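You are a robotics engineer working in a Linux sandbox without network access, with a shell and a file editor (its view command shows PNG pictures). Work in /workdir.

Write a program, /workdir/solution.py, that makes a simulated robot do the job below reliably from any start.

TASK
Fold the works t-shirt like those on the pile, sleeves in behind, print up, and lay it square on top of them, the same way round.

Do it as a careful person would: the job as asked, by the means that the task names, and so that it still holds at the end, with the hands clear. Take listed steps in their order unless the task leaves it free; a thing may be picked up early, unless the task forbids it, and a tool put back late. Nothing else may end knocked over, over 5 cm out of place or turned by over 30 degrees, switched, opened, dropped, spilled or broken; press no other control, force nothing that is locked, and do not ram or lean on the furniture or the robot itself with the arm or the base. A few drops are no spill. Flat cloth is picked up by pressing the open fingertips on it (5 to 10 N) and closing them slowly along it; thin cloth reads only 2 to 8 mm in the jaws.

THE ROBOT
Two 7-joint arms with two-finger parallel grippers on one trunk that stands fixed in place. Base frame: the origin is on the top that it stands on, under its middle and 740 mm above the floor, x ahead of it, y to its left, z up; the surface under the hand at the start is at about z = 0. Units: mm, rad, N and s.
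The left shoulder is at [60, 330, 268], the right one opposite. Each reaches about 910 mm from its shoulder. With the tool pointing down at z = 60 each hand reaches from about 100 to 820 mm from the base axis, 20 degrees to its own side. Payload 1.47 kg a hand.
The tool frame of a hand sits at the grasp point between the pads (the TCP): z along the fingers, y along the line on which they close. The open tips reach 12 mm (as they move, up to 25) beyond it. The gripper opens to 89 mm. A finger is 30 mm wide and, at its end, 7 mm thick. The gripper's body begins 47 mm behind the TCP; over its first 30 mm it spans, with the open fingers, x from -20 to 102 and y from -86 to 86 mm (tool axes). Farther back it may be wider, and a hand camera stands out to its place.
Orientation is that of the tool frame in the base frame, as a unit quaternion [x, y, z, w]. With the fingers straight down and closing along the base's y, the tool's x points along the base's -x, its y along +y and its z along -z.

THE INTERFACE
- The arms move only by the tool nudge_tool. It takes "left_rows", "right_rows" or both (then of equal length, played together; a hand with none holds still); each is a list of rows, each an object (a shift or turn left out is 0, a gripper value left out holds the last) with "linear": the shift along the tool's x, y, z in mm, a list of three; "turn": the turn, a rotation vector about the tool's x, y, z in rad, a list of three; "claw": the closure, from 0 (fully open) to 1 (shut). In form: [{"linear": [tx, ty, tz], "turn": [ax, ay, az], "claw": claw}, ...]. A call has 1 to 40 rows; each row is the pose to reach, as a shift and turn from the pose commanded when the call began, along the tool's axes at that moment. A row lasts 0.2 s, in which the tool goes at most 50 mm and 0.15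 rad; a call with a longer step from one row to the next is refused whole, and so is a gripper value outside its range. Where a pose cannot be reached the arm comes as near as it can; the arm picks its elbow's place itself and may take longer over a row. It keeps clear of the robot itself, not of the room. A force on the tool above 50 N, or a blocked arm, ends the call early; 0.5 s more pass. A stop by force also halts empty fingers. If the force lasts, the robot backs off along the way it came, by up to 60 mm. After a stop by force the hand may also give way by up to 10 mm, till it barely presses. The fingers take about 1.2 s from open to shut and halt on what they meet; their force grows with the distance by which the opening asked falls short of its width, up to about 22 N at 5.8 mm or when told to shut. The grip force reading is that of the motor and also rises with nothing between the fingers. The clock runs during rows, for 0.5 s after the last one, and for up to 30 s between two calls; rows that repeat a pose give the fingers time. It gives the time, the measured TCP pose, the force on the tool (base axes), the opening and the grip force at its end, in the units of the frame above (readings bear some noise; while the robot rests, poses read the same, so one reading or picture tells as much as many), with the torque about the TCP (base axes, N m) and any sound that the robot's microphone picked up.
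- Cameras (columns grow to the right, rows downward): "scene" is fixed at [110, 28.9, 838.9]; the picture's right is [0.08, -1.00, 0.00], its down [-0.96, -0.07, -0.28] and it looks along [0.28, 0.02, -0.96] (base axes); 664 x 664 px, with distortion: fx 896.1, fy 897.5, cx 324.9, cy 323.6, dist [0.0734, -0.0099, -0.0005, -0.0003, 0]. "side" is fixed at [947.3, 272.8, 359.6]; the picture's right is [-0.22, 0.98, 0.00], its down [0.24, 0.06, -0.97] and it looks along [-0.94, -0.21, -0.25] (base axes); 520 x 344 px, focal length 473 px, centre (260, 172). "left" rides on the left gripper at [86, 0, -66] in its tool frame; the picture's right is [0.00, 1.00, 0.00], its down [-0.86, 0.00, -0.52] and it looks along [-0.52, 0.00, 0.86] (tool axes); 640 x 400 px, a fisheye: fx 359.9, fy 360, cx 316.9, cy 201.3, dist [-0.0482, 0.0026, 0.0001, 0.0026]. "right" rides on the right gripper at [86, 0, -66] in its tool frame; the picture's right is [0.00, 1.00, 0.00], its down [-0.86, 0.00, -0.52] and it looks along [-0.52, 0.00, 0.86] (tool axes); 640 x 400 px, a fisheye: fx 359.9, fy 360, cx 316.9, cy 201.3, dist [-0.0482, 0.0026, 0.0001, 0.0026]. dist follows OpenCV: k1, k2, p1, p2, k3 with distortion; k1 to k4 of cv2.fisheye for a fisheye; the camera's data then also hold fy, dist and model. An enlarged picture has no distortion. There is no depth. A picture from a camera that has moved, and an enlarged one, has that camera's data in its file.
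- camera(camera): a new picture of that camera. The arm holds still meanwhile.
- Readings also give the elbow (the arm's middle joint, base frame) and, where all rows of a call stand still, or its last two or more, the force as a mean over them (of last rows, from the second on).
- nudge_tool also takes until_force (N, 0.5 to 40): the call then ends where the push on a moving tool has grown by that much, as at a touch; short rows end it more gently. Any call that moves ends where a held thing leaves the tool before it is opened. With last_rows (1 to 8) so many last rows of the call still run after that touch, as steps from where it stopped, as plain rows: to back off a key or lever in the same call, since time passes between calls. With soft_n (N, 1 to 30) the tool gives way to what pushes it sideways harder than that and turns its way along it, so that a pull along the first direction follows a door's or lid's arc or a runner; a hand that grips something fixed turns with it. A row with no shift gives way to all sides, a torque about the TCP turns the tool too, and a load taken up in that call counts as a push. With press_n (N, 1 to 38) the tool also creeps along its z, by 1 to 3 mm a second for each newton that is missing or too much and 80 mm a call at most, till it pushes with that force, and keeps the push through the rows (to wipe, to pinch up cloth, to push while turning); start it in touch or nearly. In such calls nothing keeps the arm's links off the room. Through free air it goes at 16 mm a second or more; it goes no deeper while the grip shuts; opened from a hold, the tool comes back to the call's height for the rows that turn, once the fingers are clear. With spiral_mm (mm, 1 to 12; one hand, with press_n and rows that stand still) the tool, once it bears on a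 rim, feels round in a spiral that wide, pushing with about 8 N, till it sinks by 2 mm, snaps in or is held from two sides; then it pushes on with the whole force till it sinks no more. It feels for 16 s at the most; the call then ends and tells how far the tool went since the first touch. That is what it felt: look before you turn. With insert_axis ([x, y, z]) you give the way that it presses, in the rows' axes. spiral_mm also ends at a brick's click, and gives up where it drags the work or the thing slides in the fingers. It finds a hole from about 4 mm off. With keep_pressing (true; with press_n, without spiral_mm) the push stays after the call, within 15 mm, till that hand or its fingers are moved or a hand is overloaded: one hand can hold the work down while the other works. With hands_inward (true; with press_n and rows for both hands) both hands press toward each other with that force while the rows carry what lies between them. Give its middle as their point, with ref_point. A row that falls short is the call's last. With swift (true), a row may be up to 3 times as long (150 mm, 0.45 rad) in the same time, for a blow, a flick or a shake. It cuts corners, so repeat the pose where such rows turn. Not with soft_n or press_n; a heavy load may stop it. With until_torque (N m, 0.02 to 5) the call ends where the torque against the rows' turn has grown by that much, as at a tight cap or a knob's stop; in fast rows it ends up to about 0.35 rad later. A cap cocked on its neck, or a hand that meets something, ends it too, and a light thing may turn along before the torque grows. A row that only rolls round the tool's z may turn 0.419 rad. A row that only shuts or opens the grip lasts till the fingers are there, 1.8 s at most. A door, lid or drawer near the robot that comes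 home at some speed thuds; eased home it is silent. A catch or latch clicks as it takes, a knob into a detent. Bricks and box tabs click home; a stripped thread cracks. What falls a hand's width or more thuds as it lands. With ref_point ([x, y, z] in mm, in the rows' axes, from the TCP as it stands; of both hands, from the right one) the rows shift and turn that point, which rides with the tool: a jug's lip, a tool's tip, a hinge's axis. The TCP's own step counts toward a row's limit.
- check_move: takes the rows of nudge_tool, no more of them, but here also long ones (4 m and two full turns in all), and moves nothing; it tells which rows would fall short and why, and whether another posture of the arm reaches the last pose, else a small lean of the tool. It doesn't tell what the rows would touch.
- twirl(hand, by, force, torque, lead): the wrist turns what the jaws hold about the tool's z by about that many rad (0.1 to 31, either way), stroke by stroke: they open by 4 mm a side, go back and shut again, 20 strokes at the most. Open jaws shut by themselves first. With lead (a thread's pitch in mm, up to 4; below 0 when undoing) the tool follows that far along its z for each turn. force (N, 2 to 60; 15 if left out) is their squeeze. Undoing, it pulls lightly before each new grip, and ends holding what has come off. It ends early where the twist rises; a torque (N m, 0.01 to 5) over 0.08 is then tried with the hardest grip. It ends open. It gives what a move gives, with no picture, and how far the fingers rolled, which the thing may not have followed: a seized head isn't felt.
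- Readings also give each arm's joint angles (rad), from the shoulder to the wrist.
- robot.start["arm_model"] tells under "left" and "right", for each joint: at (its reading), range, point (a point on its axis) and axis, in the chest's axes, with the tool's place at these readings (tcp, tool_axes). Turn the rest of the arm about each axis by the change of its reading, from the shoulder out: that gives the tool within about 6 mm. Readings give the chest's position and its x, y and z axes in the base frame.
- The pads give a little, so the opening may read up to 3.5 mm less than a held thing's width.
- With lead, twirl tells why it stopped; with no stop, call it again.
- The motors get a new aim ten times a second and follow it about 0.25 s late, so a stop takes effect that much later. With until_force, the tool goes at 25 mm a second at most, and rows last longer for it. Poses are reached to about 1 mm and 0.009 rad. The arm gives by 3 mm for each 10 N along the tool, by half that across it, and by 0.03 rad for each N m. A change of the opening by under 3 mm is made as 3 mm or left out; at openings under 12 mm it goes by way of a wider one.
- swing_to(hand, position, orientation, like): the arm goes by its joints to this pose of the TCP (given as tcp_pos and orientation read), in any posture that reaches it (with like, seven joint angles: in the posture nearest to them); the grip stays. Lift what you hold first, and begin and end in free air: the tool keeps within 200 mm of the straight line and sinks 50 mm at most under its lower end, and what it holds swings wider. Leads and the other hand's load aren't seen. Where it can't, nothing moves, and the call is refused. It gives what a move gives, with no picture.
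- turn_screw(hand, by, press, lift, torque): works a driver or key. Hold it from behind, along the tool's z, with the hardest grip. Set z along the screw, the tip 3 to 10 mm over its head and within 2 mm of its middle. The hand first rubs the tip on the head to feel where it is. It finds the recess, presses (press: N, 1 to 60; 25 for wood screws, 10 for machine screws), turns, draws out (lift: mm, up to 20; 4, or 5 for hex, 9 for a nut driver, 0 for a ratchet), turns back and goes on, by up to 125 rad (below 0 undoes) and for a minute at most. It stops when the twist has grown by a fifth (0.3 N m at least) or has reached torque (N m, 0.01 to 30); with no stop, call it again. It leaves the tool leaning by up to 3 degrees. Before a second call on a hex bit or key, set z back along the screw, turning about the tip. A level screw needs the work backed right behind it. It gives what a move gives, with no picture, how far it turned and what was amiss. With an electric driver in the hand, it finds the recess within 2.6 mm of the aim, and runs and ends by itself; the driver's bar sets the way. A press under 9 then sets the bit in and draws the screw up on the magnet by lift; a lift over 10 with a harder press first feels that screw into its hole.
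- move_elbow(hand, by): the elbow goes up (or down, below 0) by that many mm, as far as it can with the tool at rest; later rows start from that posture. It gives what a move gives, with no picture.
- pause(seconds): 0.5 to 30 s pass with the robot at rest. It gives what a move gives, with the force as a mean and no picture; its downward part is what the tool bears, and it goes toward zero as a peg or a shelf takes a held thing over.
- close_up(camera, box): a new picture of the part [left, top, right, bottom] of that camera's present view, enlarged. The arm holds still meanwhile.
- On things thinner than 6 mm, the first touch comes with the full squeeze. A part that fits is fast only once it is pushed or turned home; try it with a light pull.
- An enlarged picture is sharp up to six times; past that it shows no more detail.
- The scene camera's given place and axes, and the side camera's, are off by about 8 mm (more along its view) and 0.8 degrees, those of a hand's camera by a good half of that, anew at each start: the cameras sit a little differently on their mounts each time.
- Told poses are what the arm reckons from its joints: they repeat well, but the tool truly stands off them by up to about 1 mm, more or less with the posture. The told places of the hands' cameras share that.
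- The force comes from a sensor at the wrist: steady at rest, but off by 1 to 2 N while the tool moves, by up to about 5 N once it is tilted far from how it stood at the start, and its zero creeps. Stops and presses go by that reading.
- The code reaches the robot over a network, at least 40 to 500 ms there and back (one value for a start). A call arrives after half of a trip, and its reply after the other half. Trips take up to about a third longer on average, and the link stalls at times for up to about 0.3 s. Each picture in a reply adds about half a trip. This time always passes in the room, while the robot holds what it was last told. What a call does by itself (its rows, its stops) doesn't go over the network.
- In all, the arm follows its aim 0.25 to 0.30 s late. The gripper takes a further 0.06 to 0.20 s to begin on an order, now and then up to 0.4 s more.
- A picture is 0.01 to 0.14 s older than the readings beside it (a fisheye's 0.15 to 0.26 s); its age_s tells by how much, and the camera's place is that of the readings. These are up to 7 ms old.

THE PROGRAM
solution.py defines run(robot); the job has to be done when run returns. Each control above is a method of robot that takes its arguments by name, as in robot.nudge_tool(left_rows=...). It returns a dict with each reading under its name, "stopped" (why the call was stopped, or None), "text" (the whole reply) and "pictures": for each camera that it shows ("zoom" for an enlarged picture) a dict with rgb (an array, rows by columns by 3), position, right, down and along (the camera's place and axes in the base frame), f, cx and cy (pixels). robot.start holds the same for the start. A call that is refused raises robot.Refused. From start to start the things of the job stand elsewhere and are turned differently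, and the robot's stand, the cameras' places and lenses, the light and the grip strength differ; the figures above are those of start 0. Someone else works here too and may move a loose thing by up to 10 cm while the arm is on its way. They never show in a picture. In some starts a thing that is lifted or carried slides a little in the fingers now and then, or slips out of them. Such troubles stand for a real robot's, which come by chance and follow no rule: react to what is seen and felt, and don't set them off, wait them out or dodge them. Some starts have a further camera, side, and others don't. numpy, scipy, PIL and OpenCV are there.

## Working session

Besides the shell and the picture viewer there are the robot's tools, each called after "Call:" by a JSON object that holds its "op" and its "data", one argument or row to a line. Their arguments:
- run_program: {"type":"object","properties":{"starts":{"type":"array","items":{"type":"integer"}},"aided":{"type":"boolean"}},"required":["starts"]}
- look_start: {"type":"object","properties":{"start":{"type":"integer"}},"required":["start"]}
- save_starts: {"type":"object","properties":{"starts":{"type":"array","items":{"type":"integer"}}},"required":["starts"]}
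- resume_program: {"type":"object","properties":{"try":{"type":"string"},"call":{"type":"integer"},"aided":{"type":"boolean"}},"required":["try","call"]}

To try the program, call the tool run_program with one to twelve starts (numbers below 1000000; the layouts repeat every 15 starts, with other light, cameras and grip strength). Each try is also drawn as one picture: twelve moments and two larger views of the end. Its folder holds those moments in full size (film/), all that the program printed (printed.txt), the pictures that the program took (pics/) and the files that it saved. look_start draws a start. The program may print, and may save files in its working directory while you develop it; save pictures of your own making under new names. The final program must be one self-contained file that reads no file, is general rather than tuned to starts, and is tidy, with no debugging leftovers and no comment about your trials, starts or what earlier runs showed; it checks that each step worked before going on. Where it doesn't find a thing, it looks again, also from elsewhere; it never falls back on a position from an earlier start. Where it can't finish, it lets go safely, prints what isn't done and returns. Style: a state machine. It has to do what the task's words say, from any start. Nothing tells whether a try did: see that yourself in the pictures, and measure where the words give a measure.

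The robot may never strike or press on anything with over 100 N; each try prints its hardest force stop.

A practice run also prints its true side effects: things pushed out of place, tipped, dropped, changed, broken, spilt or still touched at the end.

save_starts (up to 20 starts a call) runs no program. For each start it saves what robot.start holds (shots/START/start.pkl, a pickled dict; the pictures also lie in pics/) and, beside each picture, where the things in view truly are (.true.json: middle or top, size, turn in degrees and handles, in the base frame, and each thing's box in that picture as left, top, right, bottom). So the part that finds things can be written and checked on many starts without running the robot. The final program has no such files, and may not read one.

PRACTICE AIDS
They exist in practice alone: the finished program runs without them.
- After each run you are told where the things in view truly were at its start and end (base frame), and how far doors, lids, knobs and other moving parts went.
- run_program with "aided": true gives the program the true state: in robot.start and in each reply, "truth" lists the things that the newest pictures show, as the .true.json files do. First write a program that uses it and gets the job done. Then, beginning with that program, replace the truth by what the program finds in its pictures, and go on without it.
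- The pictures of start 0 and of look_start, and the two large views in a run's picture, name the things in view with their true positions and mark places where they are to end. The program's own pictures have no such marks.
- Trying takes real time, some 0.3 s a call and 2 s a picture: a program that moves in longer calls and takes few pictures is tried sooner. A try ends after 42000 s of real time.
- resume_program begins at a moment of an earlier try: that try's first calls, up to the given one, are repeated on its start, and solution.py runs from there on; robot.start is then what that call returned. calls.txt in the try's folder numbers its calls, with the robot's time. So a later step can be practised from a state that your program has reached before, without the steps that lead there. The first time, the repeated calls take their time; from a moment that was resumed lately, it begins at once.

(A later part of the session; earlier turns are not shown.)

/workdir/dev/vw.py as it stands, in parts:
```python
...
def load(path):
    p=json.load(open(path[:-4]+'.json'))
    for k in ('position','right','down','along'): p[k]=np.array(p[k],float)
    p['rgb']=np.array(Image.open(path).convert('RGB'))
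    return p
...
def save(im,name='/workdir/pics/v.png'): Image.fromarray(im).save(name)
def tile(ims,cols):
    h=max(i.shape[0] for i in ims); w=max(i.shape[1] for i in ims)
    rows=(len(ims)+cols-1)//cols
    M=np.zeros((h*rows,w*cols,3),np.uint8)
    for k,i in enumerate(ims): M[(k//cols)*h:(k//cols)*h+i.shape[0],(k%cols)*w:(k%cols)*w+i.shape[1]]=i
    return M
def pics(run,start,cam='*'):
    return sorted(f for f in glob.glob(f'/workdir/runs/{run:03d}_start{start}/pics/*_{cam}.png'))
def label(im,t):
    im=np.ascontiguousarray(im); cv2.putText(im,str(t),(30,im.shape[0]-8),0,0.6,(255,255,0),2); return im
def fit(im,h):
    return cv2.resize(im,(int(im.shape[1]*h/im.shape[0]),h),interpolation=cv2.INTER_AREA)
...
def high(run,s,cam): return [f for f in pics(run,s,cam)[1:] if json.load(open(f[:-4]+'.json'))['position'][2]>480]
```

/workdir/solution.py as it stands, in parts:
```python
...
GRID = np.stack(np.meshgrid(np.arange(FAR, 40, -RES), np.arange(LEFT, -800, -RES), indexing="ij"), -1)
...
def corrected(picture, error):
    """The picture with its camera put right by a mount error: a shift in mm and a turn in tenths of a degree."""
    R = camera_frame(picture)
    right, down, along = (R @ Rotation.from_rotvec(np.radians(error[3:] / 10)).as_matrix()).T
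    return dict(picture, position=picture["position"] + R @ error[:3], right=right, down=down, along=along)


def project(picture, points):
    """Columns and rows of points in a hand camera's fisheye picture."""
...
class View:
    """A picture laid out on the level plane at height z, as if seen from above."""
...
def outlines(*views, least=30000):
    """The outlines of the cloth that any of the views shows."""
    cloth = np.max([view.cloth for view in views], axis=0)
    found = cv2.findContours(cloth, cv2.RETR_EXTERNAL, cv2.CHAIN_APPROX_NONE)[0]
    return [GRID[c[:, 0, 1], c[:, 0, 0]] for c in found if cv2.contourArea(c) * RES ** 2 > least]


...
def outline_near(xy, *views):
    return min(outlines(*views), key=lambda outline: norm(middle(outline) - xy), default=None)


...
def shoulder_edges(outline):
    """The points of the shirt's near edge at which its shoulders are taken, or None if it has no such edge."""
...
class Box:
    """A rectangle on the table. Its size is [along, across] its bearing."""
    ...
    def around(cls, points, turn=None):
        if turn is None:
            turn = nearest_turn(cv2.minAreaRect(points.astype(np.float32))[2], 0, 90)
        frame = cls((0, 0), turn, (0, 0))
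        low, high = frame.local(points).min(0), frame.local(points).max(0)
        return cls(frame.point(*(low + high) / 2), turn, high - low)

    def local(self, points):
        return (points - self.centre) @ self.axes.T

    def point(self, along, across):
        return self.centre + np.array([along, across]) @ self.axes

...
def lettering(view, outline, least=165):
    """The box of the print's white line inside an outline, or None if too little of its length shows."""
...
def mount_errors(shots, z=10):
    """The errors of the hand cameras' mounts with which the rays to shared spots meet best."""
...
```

Call:
{"op": "run_program", "data": {
  "starts": [138,139,140,141,142,143,144,145,146,147,148,149]
}}

```text
start 138: the program ran to its end; ended at 152 s after 76 calls; force stops 0; side effects: none; picture: runs/037_start138/film.png
truly, at the start (base frame, mm): blue works t-shirt middle [308.0, -146.0, 12.0], its own corners (two of the hem, then the upper outer ends) [[613.0, -341.0, 10.0], [528.0, 81.0, 2.0], [139.0, 154.0, 7.0], [194.0, -372.0, 40.0]], the middle of its top edge [159.0, -143.0, 2.0], 56% lying open
truly, at the end (base frame, mm): blue works t-shirt middle [373.0, 408.0, 52.0], its own corners (two of the hem, then the upper outer ends) [[270.0, 405.0, 47.0], [237.0, 459.0, 44.0], [316.0, 363.0, 54.0], [296.0, 417.0, 40.0]], the middle of its top edge [192.0, 373.0, 41.0], 29% lying open; folded works t-shirt middle [366.0, 405.0, 29.0], turned 100.0 degrees; folded works t-shirt middle [351.0, 397.0, 9.0], turned 98.0 degrees
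Done: the shirt lies folded on the pile.

start 139: the program ran to its end; ended at 157 s after 78 calls; force stops 0; side effects: none; picture: runs/037_start139/film.png
truly, at the start (base frame, mm): blue works t-shirt middle [333.0, 86.0, 12.0], its own corners (two of the hem, then the upper outer ends) [[620.0, -135.0, 10.0], [573.0, 292.0, 2.0], [192.0, 400.0, 7.0], [199.0, -129.0, 40.0]], the middle of its top edge [185.0, 102.0, 2.0], 57% lying open; folded works t-shirt middle [335.0, 588.0, 29.0], turned 88.0 degrees; folded works t-shirt middle [318.0, 599.0, 9.0], turned 86.0 degrees
truly, at the end (base frame, mm): blue works t-shirt middle [351.0, 594.0, 52.0], its own corners (two of the hem, then the upper outer ends) [[237.0, 582.0, 51.0], [226.0, 638.0, 44.0], [282.0, 560.0, 52.0], [281.0, 620.0, 40.0]], the middle of its top edge [188.0, 602.0, 41.0], 28% lying open; folded works t-shirt middle [343.0, 592.0, 29.0], turned 90.0 degrees; folded works t-shirt middle [326.0, 596.0, 9.0], turned 88.0 degrees; yellow hex key middle [330.0, -830.0, 45.0], turned 90.0 degrees
Done: the shirt lies folded on the pile.

start 140: the program ran to its end; ended at 146 s after 78 calls; force stops 0; side effects: none; picture: runs/037_start140/film.png
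truly, at the start (base frame, mm): blue works t-shirt middle [345.0, 78.0, 12.0], its own corners (two of the hem, then the upper outer ends) [[637.0, -137.0, 10.0], [580.0, 289.0, 2.0], [197.0, 388.0, 7.0], [216.0, -137.0, 40.0]], the middle of its top edge [197.0, 90.0, 2.0], 57% lying open
truly, at the end (base frame, mm): blue works t-shirt middle [368.0, 634.0, 52.0], its own corners (two of the hem, then the upper outer ends) [[255.0, 619.0, 55.0], [269.0, 692.0, 47.0], [303.0, 604.0, 53.0], [285.0, 648.0, 40.0]], the middle of its top edge [191.0, 640.0, 41.0], 29% lying open; yellow hex key middle [330.0, -830.0, 45.0], turned 90.0 degrees
Done: the shirt lies folded on the pile.

start 141: the program ran to its end; ended at 163 s after 79 calls; force stops 0; side effects: none; picture: runs/037_start141/film.png
truly, at the start (base frame, mm): blue works t-shirt middle [343.0, 70.0, 12.0], its own corners (two of the hem, then the upper outer ends) [[642.0, -133.0, 10.0], [570.0, 291.0, 2.0], [183.0, 375.0, 7.0], [222.0, -152.0, 41.0]], the middle of its top edge [194.0, 78.0, 2.0], 57% lying open; folded works t-shirt middle [389.0, 631.0, 29.0], turned 84.0 degrees; folded works t-shirt middle [373.0, 646.0, 9.0], turned 82.0 degrees
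truly, at the end (base frame, mm): blue works t-shirt middle [406.0, 636.0, 52.0], its own corners (two of the hem, then the upper outer ends) [[276.0, 582.0, 50.0], [324.0, 637.0, 41.0], [388.0, 678.0, 59.0], [358.0, 677.0, 44.0]], the middle of its top edge [239.0, 652.0, 42.0], 29% lying open; yellow hex key middle [330.0, -830.0, 45.0], turned 90.0 degrees
Done: the shirt lies folded on the pile.

start 142: the program ran to its end; ended at 152 s after 78 calls; force stops 0; side effects: none; picture: runs/037_start142/film.png
truly, at the start (base frame, mm): blue works t-shirt middle [320.0, -158.0, 12.0], its own corners (two of the hem, then the upper outer ends) [[641.0, -324.0, 10.0], [519.0, 88.0, 2.0], [125.0, 126.0, 7.0], [226.0, -393.0, 41.0]], the middle of its top edge [172.0, -168.0, 2.0], 56% lying open
truly, at the end (base frame, mm): blue works t-shirt middle [404.0, 442.0, 53.0], its own corners (two of the hem, then the upper outer ends) [[297.0, 358.0, 42.0], [304.0, 430.0, 41.0], [366.0, 487.0, 54.0], [339.0, 449.0, 40.0]], the middle of its top edge [244.0, 380.0, 41.0], 29% lying open; folded works t-shirt middle [394.0, 431.0, 29.0], turned 109.0 degrees; folded works t-shirt middle [380.0, 431.0, 9.0], turned 107.0 degrees
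Done: the shirt lies folded on the pile.

start 143: the program ran to its end; ended at 153 s after 79 calls; force stops 0; side effects: none; picture: runs/037_start143/film.png
truly, at the start (base frame, mm): blue works t-shirt middle [348.0, 75.0, 12.0], its own corners (two of the hem, then the upper outer ends) [[635.0, -146.0, 10.0], [588.0, 281.0, 2.0], [207.0, 389.0, 7.0], [215.0, -140.0, 40.0]], the middle of its top edge [200.0, 91.0, 2.0], 57% lying open
truly, at the end (base frame, mm): blue works t-shirt middle [388.0, 622.0, 52.0], its own corners (two of the hem, then the upper outer ends) [[310.0, 656.0, 55.0], [310.0, 727.0, 45.0], [312.0, 608.0, 59.0], [315.0, 668.0, 40.0]], the middle of its top edge [204.0, 666.0, 41.0], 30% lying open; folded works t-shirt middle [372.0, 620.0, 29.0], turned 76.0 degrees; folded works t-shirt middle [359.0, 622.0, 9.0], turned 73.0 degrees; yellow hex key middle [330.0, -830.0, 45.0], turned 90.0 degrees
Done: the shirt lies folded on the pile.

start 144: the program ran to its end; ended at 144 s after 83 calls; force stops 0; side effects: none; picture: runs/037_start144/film.png
truly, at the start (base frame, mm): blue works t-shirt middle [325.0, -90.0, 12.0], its own corners (two of the hem, then the upper outer ends) [[606.0, -318.0, 10.0], [570.0, 110.0, 2.0], [192.0, 228.0, 7.0], [186.0, -301.0, 40.0]], the middle of its top edge [178.0, -70.0, 2.0], 56% lying open
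truly, at the end (base frame, mm): blue works t-shirt middle [325.0, -90.0, 12.0], its own corners (two of the hem, then the upper outer ends) [[606.0, -318.0, 10.0], [570.0, 110.0, 2.0], [192.0, 228.0, 7.0], [186.0, -301.0, 40.0]], the middle of its top edge [178.0, -70.0, 2.0], 56% lying open; folded works t-shirt middle [342.0, 466.0, 29.0], turned 92.0 degrees; folded works t-shirt middle [324.0, 471.0, 9.0], turned 89.0 degrees
In take_shoulders: the shirt has been moved.
In take_shoulders: the shirt's edge is not where it was seen.
In take_shoulders: the shirt's edge is not where it was seen.
In take_shoulders: the shirt's edge is not where it was seen.
Not done: the shirt is not folded and on the pile

start 145: the program ran to its end; ended at 174 s after 89 calls; force stops 0; side effects: none; picture: runs/037_start145/film.png
truly, at the start (base frame, mm): blue works t-shirt middle [342.0, -59.0, 12.0], its own corners (two of the hem, then the upper outer ends) [[631.0, -277.0, 10.0], [581.0, 150.0, 2.0], [199.0, 254.0, 8.0], [211.0, -277.0, 41.0]], the middle of its top edge [196.0, -43.0, 2.0], 57% lying open; folded works t-shirt middle [358.0, 479.0, 29.0], turned 79.0 degrees
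truly, at the end (base frame, mm): blue works t-shirt middle [371.0, 482.0, 52.0], its own corners (two of the hem, then the upper outer ends) [[257.0, 492.0, 49.0], [261.0, 570.0, 45.0], [299.0, 459.0, 55.0], [305.0, 532.0, 41.0]], the middle of its top edge [202.0, 515.0, 41.0], 29% lying open; folded works t-shirt middle [368.0, 479.0, 29.0], turned 81.0 degrees; folded works t-shirt middle [353.0, 487.0, 9.0], turned 79.0 degrees
Done: the shirt lies folded on the pile.

start 146: the program ran to its end; ended at 157 s after 79 calls; force stops 0; side effects: none; picture: runs/037_start146/film.png
truly, at the start (base frame, mm): blue works t-shirt middle [326.0, 44.0, 12.0], its own corners (two of the hem, then the upper outer ends) [[616.0, -172.0, 10.0], [562.0, 254.0, 2.0], [179.0, 355.0, 7.0], [196.0, -173.0, 41.0]], the middle of its top edge [178.0, 57.0, 2.0], 56% lying open; folded works t-shirt middle [363.0, 599.0, 29.0], turned 94.0 degrees; folded works t-shirt middle [347.0, 603.0, 9.0], turned 91.0 degrees
truly, at the end (base frame, mm): blue works t-shirt middle [375.0, 611.0, 52.0], its own corners (two of the hem, then the upper outer ends) [[253.0, 551.0, 45.0], [282.0, 608.0, 52.0], [323.0, 634.0, 56.0], [311.0, 633.0, 41.0]], the middle of its top edge [196.0, 596.0, 41.0], 29% lying open; folded works t-shirt middle [362.0, 602.0, 29.0], turned 95.0 degrees; folded works t-shirt middle [346.0, 599.0, 9.0], turned 93.0 degrees; yellow hex key middle [330.0, -830.0, 45.0], turned 90.0 degrees
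Done: the shirt lies folded on the pile.

start 147: the program ran to its end; ended at 146 s after 77 calls; force stops 0; side effects: none; picture: runs/037_start147/film.png
truly, at the start (base frame, mm): blue works t-shirt middle [309.0, -99.0, 12.0], its own corners (two of the hem, then the upper outer ends) [[618.0, -289.0, 10.0], [526.0, 132.0, 2.0], [136.0, 198.0, 7.0], [199.0, -327.0, 40.0]], the middle of its top edge [161.0, -99.0, 2.0], 57% lying open
truly, at the end (base frame, mm): blue works t-shirt middle [365.0, 451.0, 51.0], its own corners (two of the hem, then the upper outer ends) [[292.0, 393.0, 60.0], [247.0, 498.0, 45.0], [287.0, 399.0, 63.0], [293.0, 471.0, 40.0]], the middle of its top edge [192.0, 449.0, 41.0], 28% lying open; folded works t-shirt middle [356.0, 444.0, 29.0], turned 91.0 degrees; folded works t-shirt middle [338.0, 447.0, 9.0], turned 89.0 degrees
Done: the shirt lies folded on the pile.

start 148: the program ran to its end; ended at 153 s after 77 calls; force stops 0; side effects: none; picture: runs/037_start148/film.png
truly, at the start (base frame, mm): blue works t-shirt middle [317.0, 69.0, 12.0], its own corners (two of the hem, then the upper outer ends) [[583.0, -177.0, 10.0], [574.0, 253.0, 2.0], [204.0, 394.0, 7.0], [165.0, -133.0, 40.0]], the middle of its top edge [171.0, 98.0, 2.0], 57% lying open; folded works t-shirt middle [328.0, 576.0, 29.0], turned 85.0 degrees; folded works t-shirt middle [312.0, 591.0, 9.0], turned 82.0 degrees
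truly, at the end (base frame, mm): blue works t-shirt middle [344.0, 585.0, 52.0], its own corners (two of the hem, then the upper outer ends) [[212.0, 552.0, 41.0], [244.0, 623.0, 48.0], [272.0, 558.0, 60.0], [285.0, 628.0, 48.0]], the middle of its top edge [182.0, 595.0, 43.0], 28% lying open; folded works t-shirt middle [336.0, 580.0, 29.0], turned 86.0 degrees; folded works t-shirt middle [320.0, 589.0, 9.0], turned 84.0 degrees; yellow hex key middle [330.0, -830.0, 45.0], turned 90.0 degrees
Done: the shirt lies folded on the pile.

start 149: the program ran to its end; ended at 134 s after 69 calls; force stops 0; side effects: none; picture: runs/037_start149/film.png
truly, at the start (base frame, mm): blue works t-shirt middle [332.0, 46.0, 12.0], its own corners (two of the hem, then the upper outer ends) [[632.0, -156.0, 10.0], [558.0, 267.0, 2.0], [171.0, 351.0, 7.0], [212.0, -177.0, 40.0]], the middle of its top edge [183.0, 53.0, 2.0], 56% lying open
truly, at the end (base frame, mm): blue works t-shirt middle [372.0, 645.0, 52.0], its own corners (two of the hem, then the upper outer ends) [[279.0, 612.0, 46.0], [228.0, 675.0, 52.0], [325.0, 589.0, 55.0], [295.0, 648.0, 40.0]], the middle of its top edge [206.0, 579.0, 41.0], 29% lying open; folded works t-shirt middle [363.0, 636.0, 29.0], turned 112.0 degrees; yellow hex key middle [330.0, -830.0, 45.0], turned 90.0 degrees
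Done: the shirt lies folded on the pile.
```

```bash
cd /workdir; ls runs/037_start144 runs/037_start144/pics; cat runs/037_start144/calls.txt | cut -c1-150 | head -50
```

```text
runs/037_start144:
calls.txt
film
film.png
pics
printed.txt
solution.py

runs/037_start144/pics:
000_left.json
000_left.png
000_right.json
000_right.png
000_scene.json
000_scene.png
000_side.json
000_side.png
002_left.json
002_left.png
004_right.json
004_right.png
007_right.json
007_right.png
009_left.json
009_left.png
012_left.json
012_left.png
014_left.json
014_left.png
020_left.json
020_left.png
021_right.json
021_right.png
027_left.json
027_left.png
029_right.json
029_right.png
032_right.json
032_right.png
034_left.json
034_left.png
037_left.json
037_left.png
039_left.json
039_left.png
046_left.json
046_left.png
047_right.json
047_right.png
053_left.json
053_left.png
055_right.json
055_right.png
058_right.json
058_right.png
060_left.json
060_left.png
063_left.json
063_left.png
065_left.json
065_left.png
071_left.json
071_left.png
072_right.json
072_right.png
079_left.json
079_left.png
081_right.json
081_right.png
084_right.json
084_right.png
086_left.json
086_left.png
089_left.json
089_left.png
091_left.json
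091_left.png
097_left.json
097_left.png
098_right.json
098_right.png
1 2.1 s swing_to
2 2.3 s camera
3 4.5 s swing_to
4 4.7 s camera
5 9.0 s swing_to
6 9.2 s camera
7 12.4 s swing_to
8 12.6 s camera
9 17.3 s swing_to
10 17.5 s camera
11 20.2 s swing_to
12 20.4 s camera
13 24.4 s swing_to
14 25.9 s swing_to
15 27.6 s nudge_tool
16 28.8 s move_elbow
17 28.9 s camera
18 29.3 s camera
19 30.6 s nudge_tool
20 31.8 s nudge_tool
21 36.7 s swing_to
22 36.9 s camera
23 41.0 s swing_to
24 41.1 s camera
25 45.4 s swing_to
26 45.6 s camera
27 49.0 s swing_to
28 49.2 s camera
29 53.9 s swing_to
30 54.0 s camera
31 56.7 s swing_to
32 56.8 s camera
33 61.3 s swing_to
34 62.9 s swing_to
35 65.2 s nudge_tool
36 66.5 s move_elbow
37 66.7 s camera
38 67.0 s camera
39 67.3 s check_move
40 68.5 s nudge_tool
41 69.6 s nudge_tool
42 74.5 s swing_to
43 74.7 s camera
44 78.7 s swing_to
45 78.9 s camera
46 83.2 s swing_to
47 83.3 s camera
48 86.7 s swing_to
49 86.8 s camera
50 91.5 s swing_to
```

View /workdir/runs/037_start144/film.png

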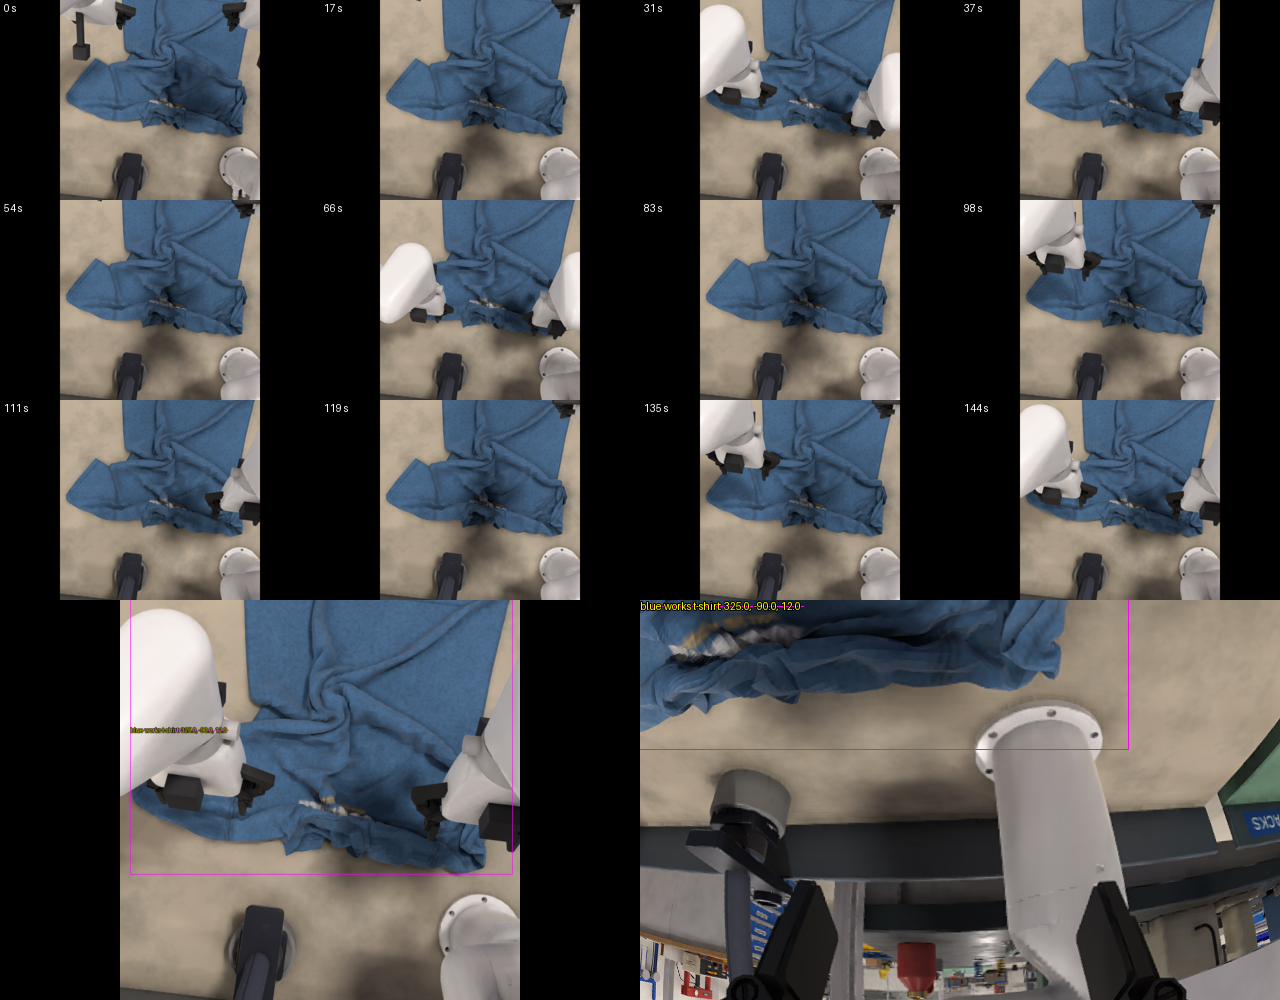

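```bash
cd /workdir; cat dev/py; cat > dev/f144.py <<'EOF'
from vw import *
import importlib.util
spec=importlib.util.spec_from_file_location('S','/workdir/runs/037_start144/solution.py'); S=importlib.util.module_from_spec(spec); spec.loader.exec_module(S)
d='/workdir/runs/037_start144/pics/'
names=['002_left','004_right','007_right','009_left','012_left','014_left']
shots=[(n.split('_')[1],load(d+n+'.png')) for n in names]
E=S.mount_errors(shots); print({k:v.round(1) for k,v in E.items()})
V=[S.View(S.corrected(p,E['left']),6) for _,p in shots[3:5]]
o=S.outline_near(np.array([325,-90]),*V); e=S.shoulder_edges(o); print(e)
ims=[]
def draw(p,z,t):
    v=S.View(p,z)
    c,r=S.project(p,np.dstack([S.GRID,np.full(S.GRID.shape[:2],z)]))
    im=cv2.remap(p['rgb'],c,r,cv2.INTER_LINEAR).copy()
    cs=cv2.findContours(v.cloth,cv2.RETR_LIST,cv2.CHAIN_APPROX_NONE)[0]; cv2.drawContours(im,cs,-1,(255,0,0),1)
    cv2.polylines(im,[np.int32(([S.FAR,S.LEFT]-o)[:,::-1]/S.RES)],True,(255,255,0),1)
    for q in e.values(): cv2.circle(im,tuple(np.int32(([S.FAR,S.LEFT]-q)[::-1]/S.RES)),4,(0,255,0),1)
    return label(im[:,480:1080],t)
for n in ['009_left','012_left','020_left','021_right']:
    ims.append(draw(S.corrected(load(d+n+'.png'),E[n.split('_')[1]]),6,n))
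save(tile(ims,2))
save(tile([load(d+n+'.png')['rgb'] for n in ['009_left','012_left','020_left','021_right']],2),'/workdir/pics/w.png')
EOF
dev/py f144.py
```

```text
#!/bin/bash
cd /workdir/dev; PYTHONPATH=/workdir/dev:$PYTHONPATH python3 "$@"
{'left': array([ 3.2,  0.7, -3.3,  1.4, -2. ,  3.4]), 'right': array([-2.2, -2.8, -1.6,  1.9, -5.6,  4.7])}
{'left': array([153. ,  85.5]), 'right': array([ 150., -243.])}
```

View /workdir/pics/v.png

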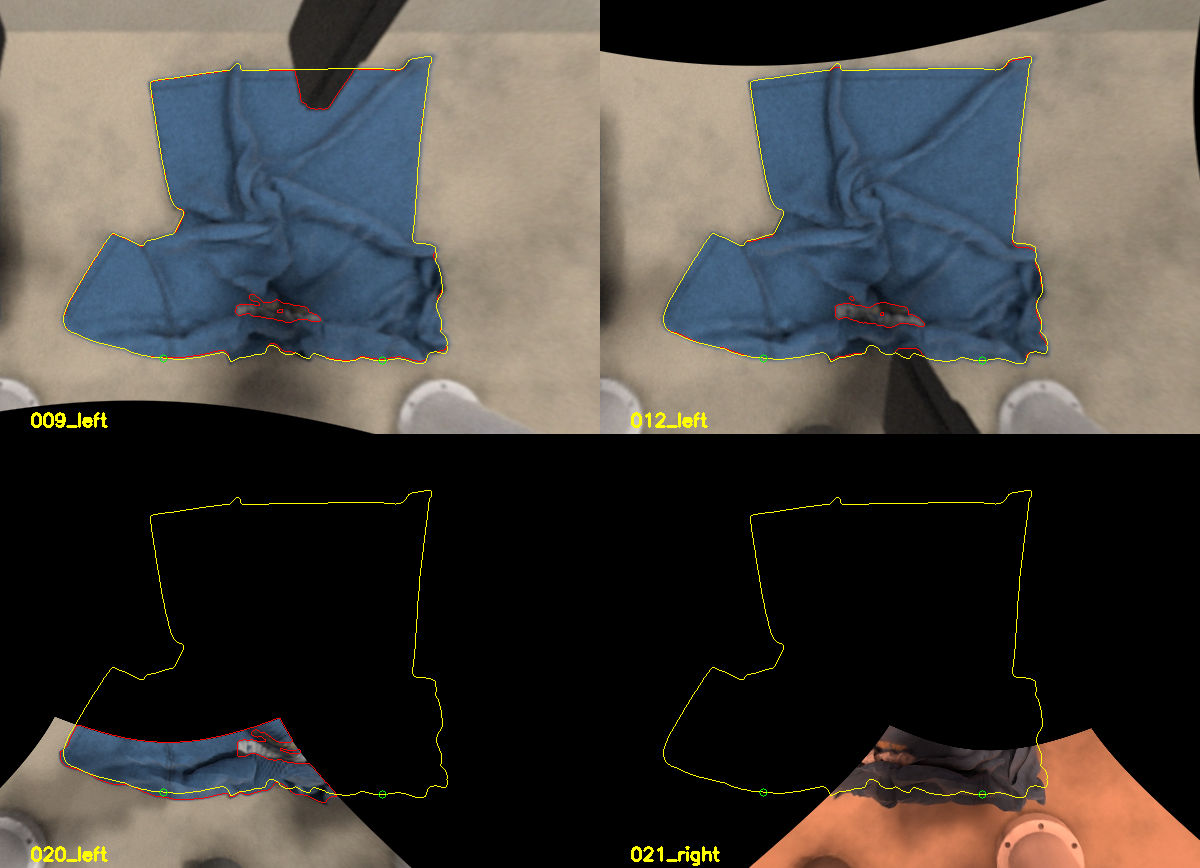

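View /workdir/pics/w.png

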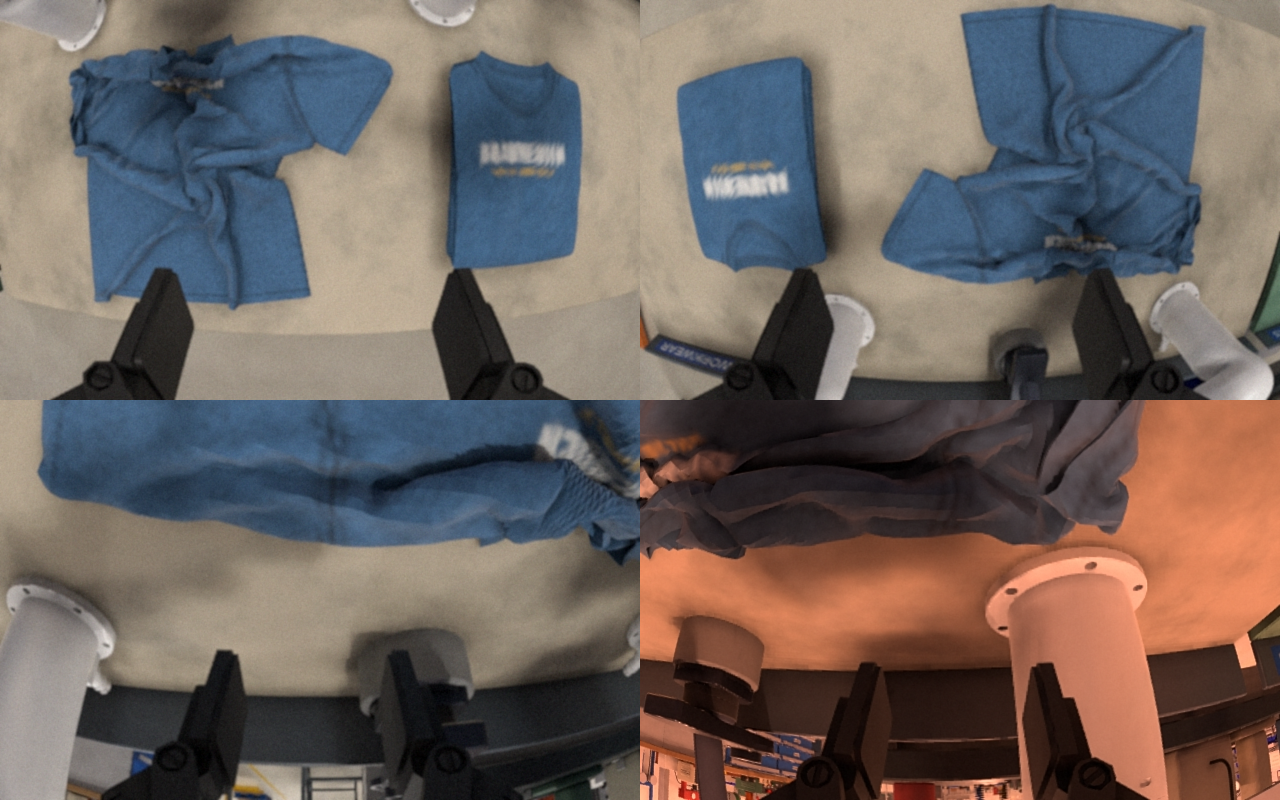

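```bash
cd /workdir; ls shots | tr '\n' ' '; echo; for r in 33 34 35 36 37; do ls -d runs/0${r}_start*/pics | wc -l; done; ls runs/032*/pics 2>/dev/null | head -3; cat > dev/cast.py <<'EOF'
from vw import *
ims=[]
for s in range(138,150):
    f=pics(37,s,'right'); l=pics(37,s,'left')
    ims+= [label(fit(load(f[0])['rgb'],120),s),fit(load(f[1])['rgb'],120),fit(load(l[0])['rgb'],120),fit(load(l[1])['rgb'],120)]
save(tile(ims,8))
EOF
dev/py cast.py
cat > dev/fin.py <<'EOF'
"""./py fin.py RUN [index]: packets of a final build's tries, in the frame of the pile as last seen bare"""
from vw import *
import os, importlib.util; os.chdir('/tmp')
run=int(sys.argv[1]); idx=int(sys.argv[2]) if len(sys.argv)>2 else -2
starts=sorted(int(f.split('start')[1]) for f in glob.glob(f'/workdir/runs/{run:03d}_start*'))
spec=importlib.util.spec_from_file_location('S','/workdir/solution.py'); S=importlib.util.module_from_spec(spec); spec.loader.exec_module(S)
ims=[]
for s in starts:
    d=f'/workdir/runs/{run:03d}_start{s}/'
    if 'Done' not in open(d+'printed.txt').read(): continue
    allp=[f for f in pics(run,s) if '000_' not in f and json.load(open(f[:-4]+'.json'))['position'][2]>480 and f.endswith(('left.png','right.png'))]
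    n=6 if 'right' in os.path.basename(allp[2]) else 7
    shots=[(os.path.basename(f)[4:-4],load(f)) for f in allp[:n]]
    E=S.mount_errors(shots)
    H=[S.corrected(load(f),E['left']) for f in high(run,s,'left') if abs(json.load(open(f[:-4]+'.json'))['position'][2]-500)<60]
    def boxes(p,z): return [S.Box.around(o) for o in S.outlines(S.View(p,z))]
    def centre(p): 
        return np.array(p['position'][:2])+np.array(p['along'][:2])*(40-p['position'][2])/p['along'][2]
    def outl(p,z): return S.outline_near(centre(p),S.View(p,z))
    k=max(i for i in range(len(H)-1) if centre(H[i])[1]<330)      # the packet, before the push back
    v=S.View(H[k-1],34); st=S.Box.around(outl(H[k],56))
    v.cloth[S.GRID[...,1]<st.centre[1]-175]=0
    pile=S.Box.around(S.outline_near(st.centre,v))
    p=H[k] if idx==-2 else H[-1]
    o=outl(p,56); st=S.Box.around(o); fr=S.Box(pile.point(-4,0),pile.turn,pile.size) if idx==-2 else st
    L=S.lettering(S.View(p,56),o)
    loc=fr.local(o); lo,hi=loc.min(0),loc.max(0)
    print(s,'pile',pile.size.round(),'stack',st.size.round(),'beyond true box near/far/right/left',np.r_[-lo[0]-186,hi[0]-186,-lo[1]-143,hi[1]-143].round(),'print',L and fr.local(L.centre).round(),L and round(L.turn-fr.turn,1))
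    V,U=np.meshgrid(np.arange(225,-225,-1.),np.arange(200,-200,-1.),indexing='ij')
    X=np.dstack([fr.centre+np.dstack([V,U])@fr.axes,np.full(V.shape,56.)])
    im=cv2.remap(p['rgb'],*S.project(p,X),cv2.INTER_LINEAR)
    for m in (0,25):
        for r in (225-186-m,225+186+m): im[r,200-143:200+143:4 if m else 2]=(255,255,0) if not m else (255,0,0)
        for c in (200-143-m,200+143+m): im[225-186:225+186:4 if m else 2,c]=(255,255,0) if not m else (255,0,0)
    ims.append(label(im,s))
save(tile(ims,4),'/workdir/pics/w.png')
EOF
dev/py fin.py 37
```

```text
0 1 10 11 12 13 14 2 200 201 202 203 204 205 206 207 208 209 210 211 212 213 214 215 216 217 218 219 3 4 5 6 7 8 9 
12
12
12
12
12
138 pile [352. 282.] stack [366. 281.] beyond true box near/far/right/left [-3. -3. -2. -4.] print [-43.  -1.] 1.0
139 pile [349. 279.] stack [359. 280.] beyond true box near/far/right/left [-6. -7. -2. -4.] print [-47.  -0.] -0.8
140 pile [355. 283.] stack [366. 285.] beyond true box near/far/right/left [-2. -3. -4.  2.] print [-48.   0.] -0.3
141 pile [352. 281.] stack [363. 287.] beyond true box near/far/right/left [-9. -1.  3. -1.] print [-44.   1.] 2.7
142 pile [351. 283.] stack [362. 282.] beyond true box near/far/right/left [-4. -5. -2. -1.] print [-45.  -1.] 2.1
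143 pile [350. 279.] stack [379. 285.] beyond true box near/far/right/left [-6. 13. -2.  2.] print [-49.   0.] 0.1
145 pile [352. 282.] stack [362. 285.] beyond true box near/far/right/left [-0. -9. -1.  0.] print [-48.  -3.] -0.2
146 pile [348. 279.] stack [363. 282.] beyond true box near/far/right/left [-3. -6. -3.  0.] print [-42.   2.] 3.0
147 pile [354. 283.] stack [366. 283.] beyond true box near/far/right/left [-6. -1. -5.  3.] print [-46.   0.] 0.0
148 pile [351. 280.] stack [356. 292.] beyond true box near/far/right/left [-6. -7.  2.  4.] print [-45.  -1.] 0.7
149 pile [349. 280.] stack [370. 283.] beyond true box near/far/right/left [-7.  6. -3. -0.] print [-43.  -4.] 0.1
```

View /workdir/pics/w.png

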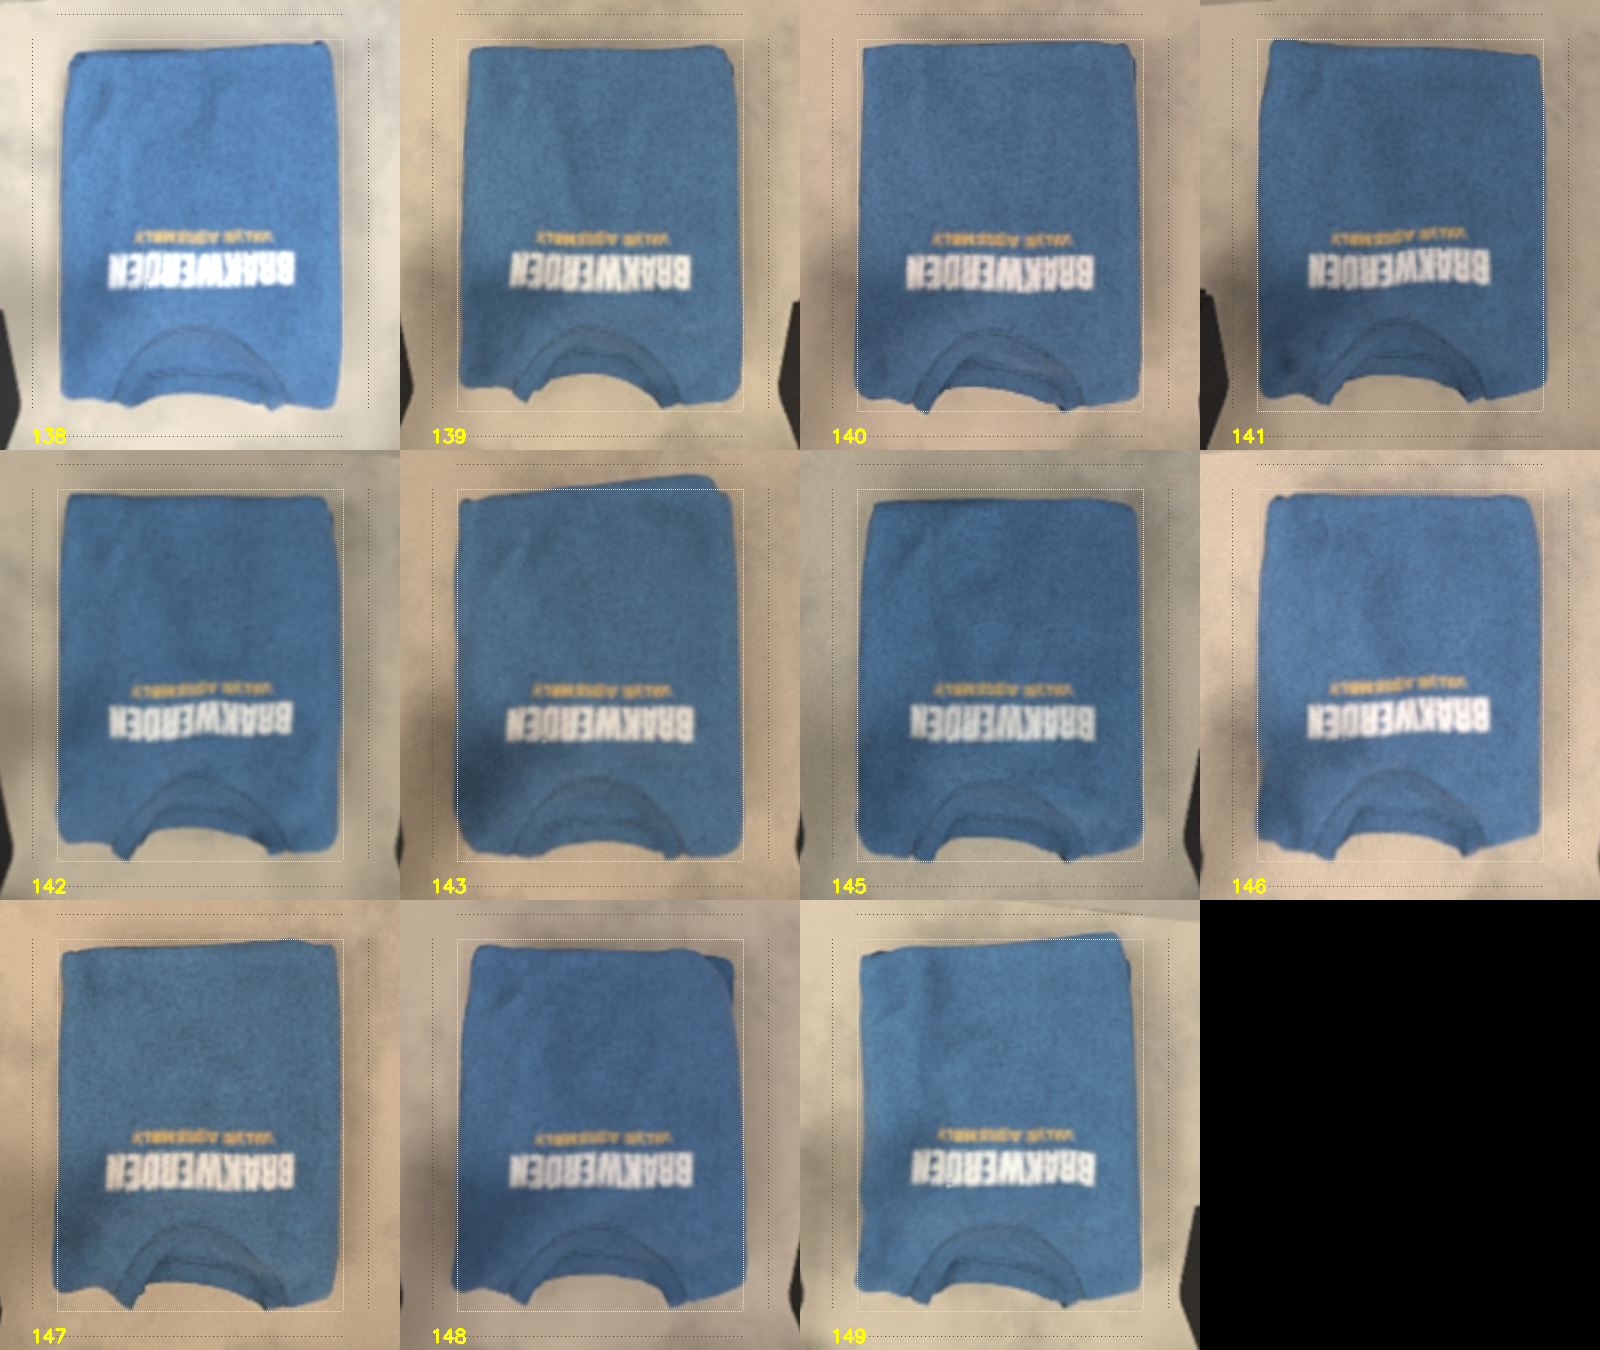

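View /workdir/pics/v.png

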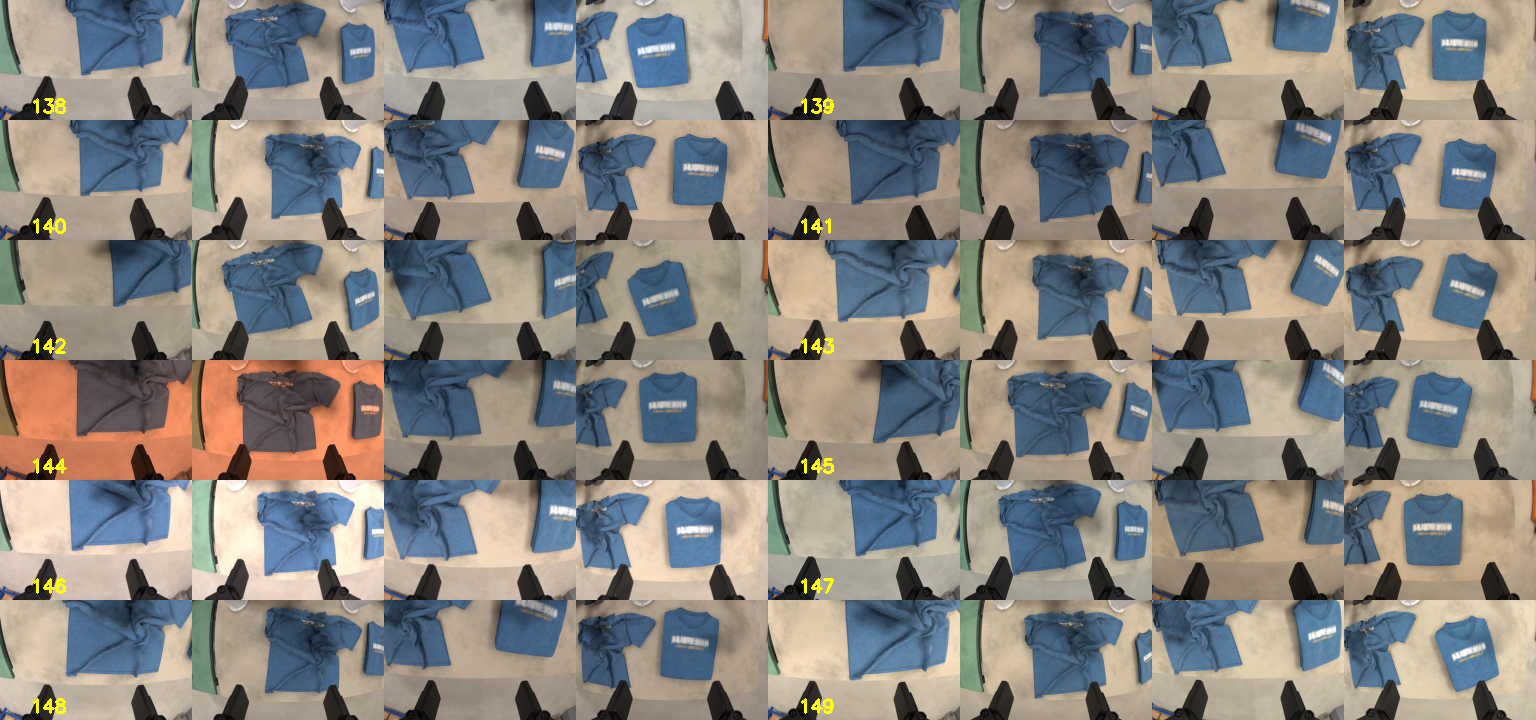

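Call:
{"op": "save_starts", "data": {
  "starts": [300,301,302,303,304,305,306,307,308,309,310,311,312,313,314,315,316,317,318,319]
}}

```text
shots/300: start.pkl, pics/000_scene.true.json, pics/000_right.true.json, pics/000_left.true.json, pics/000_side.true.json
shots/301: start.pkl, pics/000_scene.true.json, pics/000_right.true.json, pics/000_left.true.json, pics/000_side.true.json
shots/302: start.pkl, pics/000_scene.true.json, pics/000_right.true.json, pics/000_left.true.json, pics/000_side.true.json
shots/303: start.pkl, pics/000_scene.true.json, pics/000_right.true.json, pics/000_left.true.json, pics/000_side.true.json
shots/304: start.pkl, pics/000_scene.true.json, pics/000_right.true.json, pics/000_left.true.json, pics/000_side.true.json
shots/305: start.pkl, pics/000_scene.true.json, pics/000_right.true.json, pics/000_left.true.json, pics/000_side.true.json
shots/306: start.pkl, pics/000_scene.true.json, pics/000_right.true.json, pics/000_left.true.json, pics/000_side.true.json
shots/307: start.pkl, pics/000_scene.true.json, pics/000_right.true.json, pics/000_left.true.json, pics/000_side.true.json
shots/308: start.pkl, pics/000_scene.true.json, pics/000_right.true.json, pics/000_left.true.json, pics/000_side.true.json
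shots/309: start.pkl, pics/000_scene.true.json, pics/000_right.true.json, pics/000_left.true.json, pics/000_side.true.json
shots/310: start.pkl, pics/000_scene.true.json, pics/000_right.true.json, pics/000_left.true.json, pics/000_side.true.json
shots/311: start.pkl, pics/000_scene.true.json, pics/000_right.true.json, pics/000_left.true.json, pics/000_side.true.json
shots/312: start.pkl, pics/000_scene.true.json, pics/000_right.true.json, pics/000_left.true.json, pics/000_side.true.json
shots/313: start.pkl, pics/000_scene.true.json, pics/000_right.true.json, pics/000_left.true.json, pics/000_side.true.json
shots/314: start.pkl, pics/000_scene.true.json, pics/000_right.true.json, pics/000_left.true.json, pics/000_side.true.json
shots/315: start.pkl, pics/000_scene.true.json, pics/000_right.true.json, pics/000_left.true.json, pics/000_side.true.json
shots/316: start.pkl, pics/000_scene.true.json, pics/000_right.true.json, pics/000_left.true.json, pics/000_side.true.json
shots/317: start.pkl, pics/000_scene.true.json, pics/000_right.true.json, pics/000_left.true.json, pics/000_side.true.json
shots/318: start.pkl, pics/000_scene.true.json, pics/000_right.true.json, pics/000_left.true.json, pics/000_side.true.json
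shots/319: start.pkl, pics/000_scene.true.json, pics/000_right.true.json, pics/000_left.true.json, pics/000_side.true.json
```

```bash
cd /workdir; df -h /workdir | tail -1
```

```text
/dev/vda        252G  2.7G   79G   4% /
```

Call:
{"op": "save_starts", "data": {
  "starts": [320,321,322,323,324,325,326,327,328,329,330,331,332,333,334,335,336,337,338,339]
}}

```text
shots/320: start.pkl, pics/000_scene.true.json, pics/000_right.true.json, pics/000_left.true.json, pics/000_side.true.json
shots/321: start.pkl, pics/000_scene.true.json, pics/000_right.true.json, pics/000_left.true.json, pics/000_side.true.json
shots/322: start.pkl, pics/000_scene.true.json, pics/000_right.true.json, pics/000_left.true.json, pics/000_side.true.json
shots/323: start.pkl, pics/000_scene.true.json, pics/000_right.true.json, pics/000_left.true.json, pics/000_side.true.json
shots/324: start.pkl, pics/000_scene.true.json, pics/000_right.true.json, pics/000_left.true.json, pics/000_side.true.json
shots/325: start.pkl, pics/000_scene.true.json, pics/000_right.true.json, pics/000_left.true.json, pics/000_side.true.json
shots/326: start.pkl, pics/000_scene.true.json, pics/000_right.true.json, pics/000_left.true.json, pics/000_side.true.json
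shots/327: start.pkl, pics/000_scene.true.json, pics/000_right.true.json, pics/000_left.true.json, pics/000_side.true.json
shots/328: start.pkl, pics/000_scene.true.json, pics/000_right.true.json, pics/000_left.true.json, pics/000_side.true.json
shots/329: start.pkl, pics/000_scene.true.json, pics/000_right.true.json, pics/000_left.true.json, pics/000_side.true.json
shots/330: start.pkl, pics/000_scene.true.json, pics/000_right.true.json, pics/000_left.true.json, pics/000_side.true.json
shots/331: start.pkl, pics/000_scene.true.json, pics/000_right.true.json, pics/000_left.true.json, pics/000_side.true.json
shots/332: start.pkl, pics/000_scene.true.json, pics/000_right.true.json, pics/000_left.true.json, pics/000_side.true.json
shots/333: start.pkl, pics/000_scene.true.json, pics/000_right.true.json, pics/000_left.true.json, pics/000_side.true.json
shots/334: start.pkl, pics/000_scene.true.json, pics/000_right.true.json, pics/000_left.true.json, pics/000_side.true.json
shots/335: start.pkl, pics/000_scene.true.json, pics/000_right.true.json, pics/000_left.true.json, pics/000_side.true.json
shots/336: start.pkl, pics/000_scene.true.json, pics/000_right.true.json, pics/000_left.true.json, pics/000_side.true.json
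shots/337: start.pkl, pics/000_scene.true.json, pics/000_right.true.json, pics/000_left.true.json, pics/000_side.true.json
shots/338: start.pkl, pics/000_scene.true.json, pics/000_right.true.json, pics/000_left.true.json, pics/000_side.true.json
shots/339: start.pkl, pics/000_scene.true.json, pics/000_right.true.json, pics/000_left.true.json, pics/000_side.true.json
```

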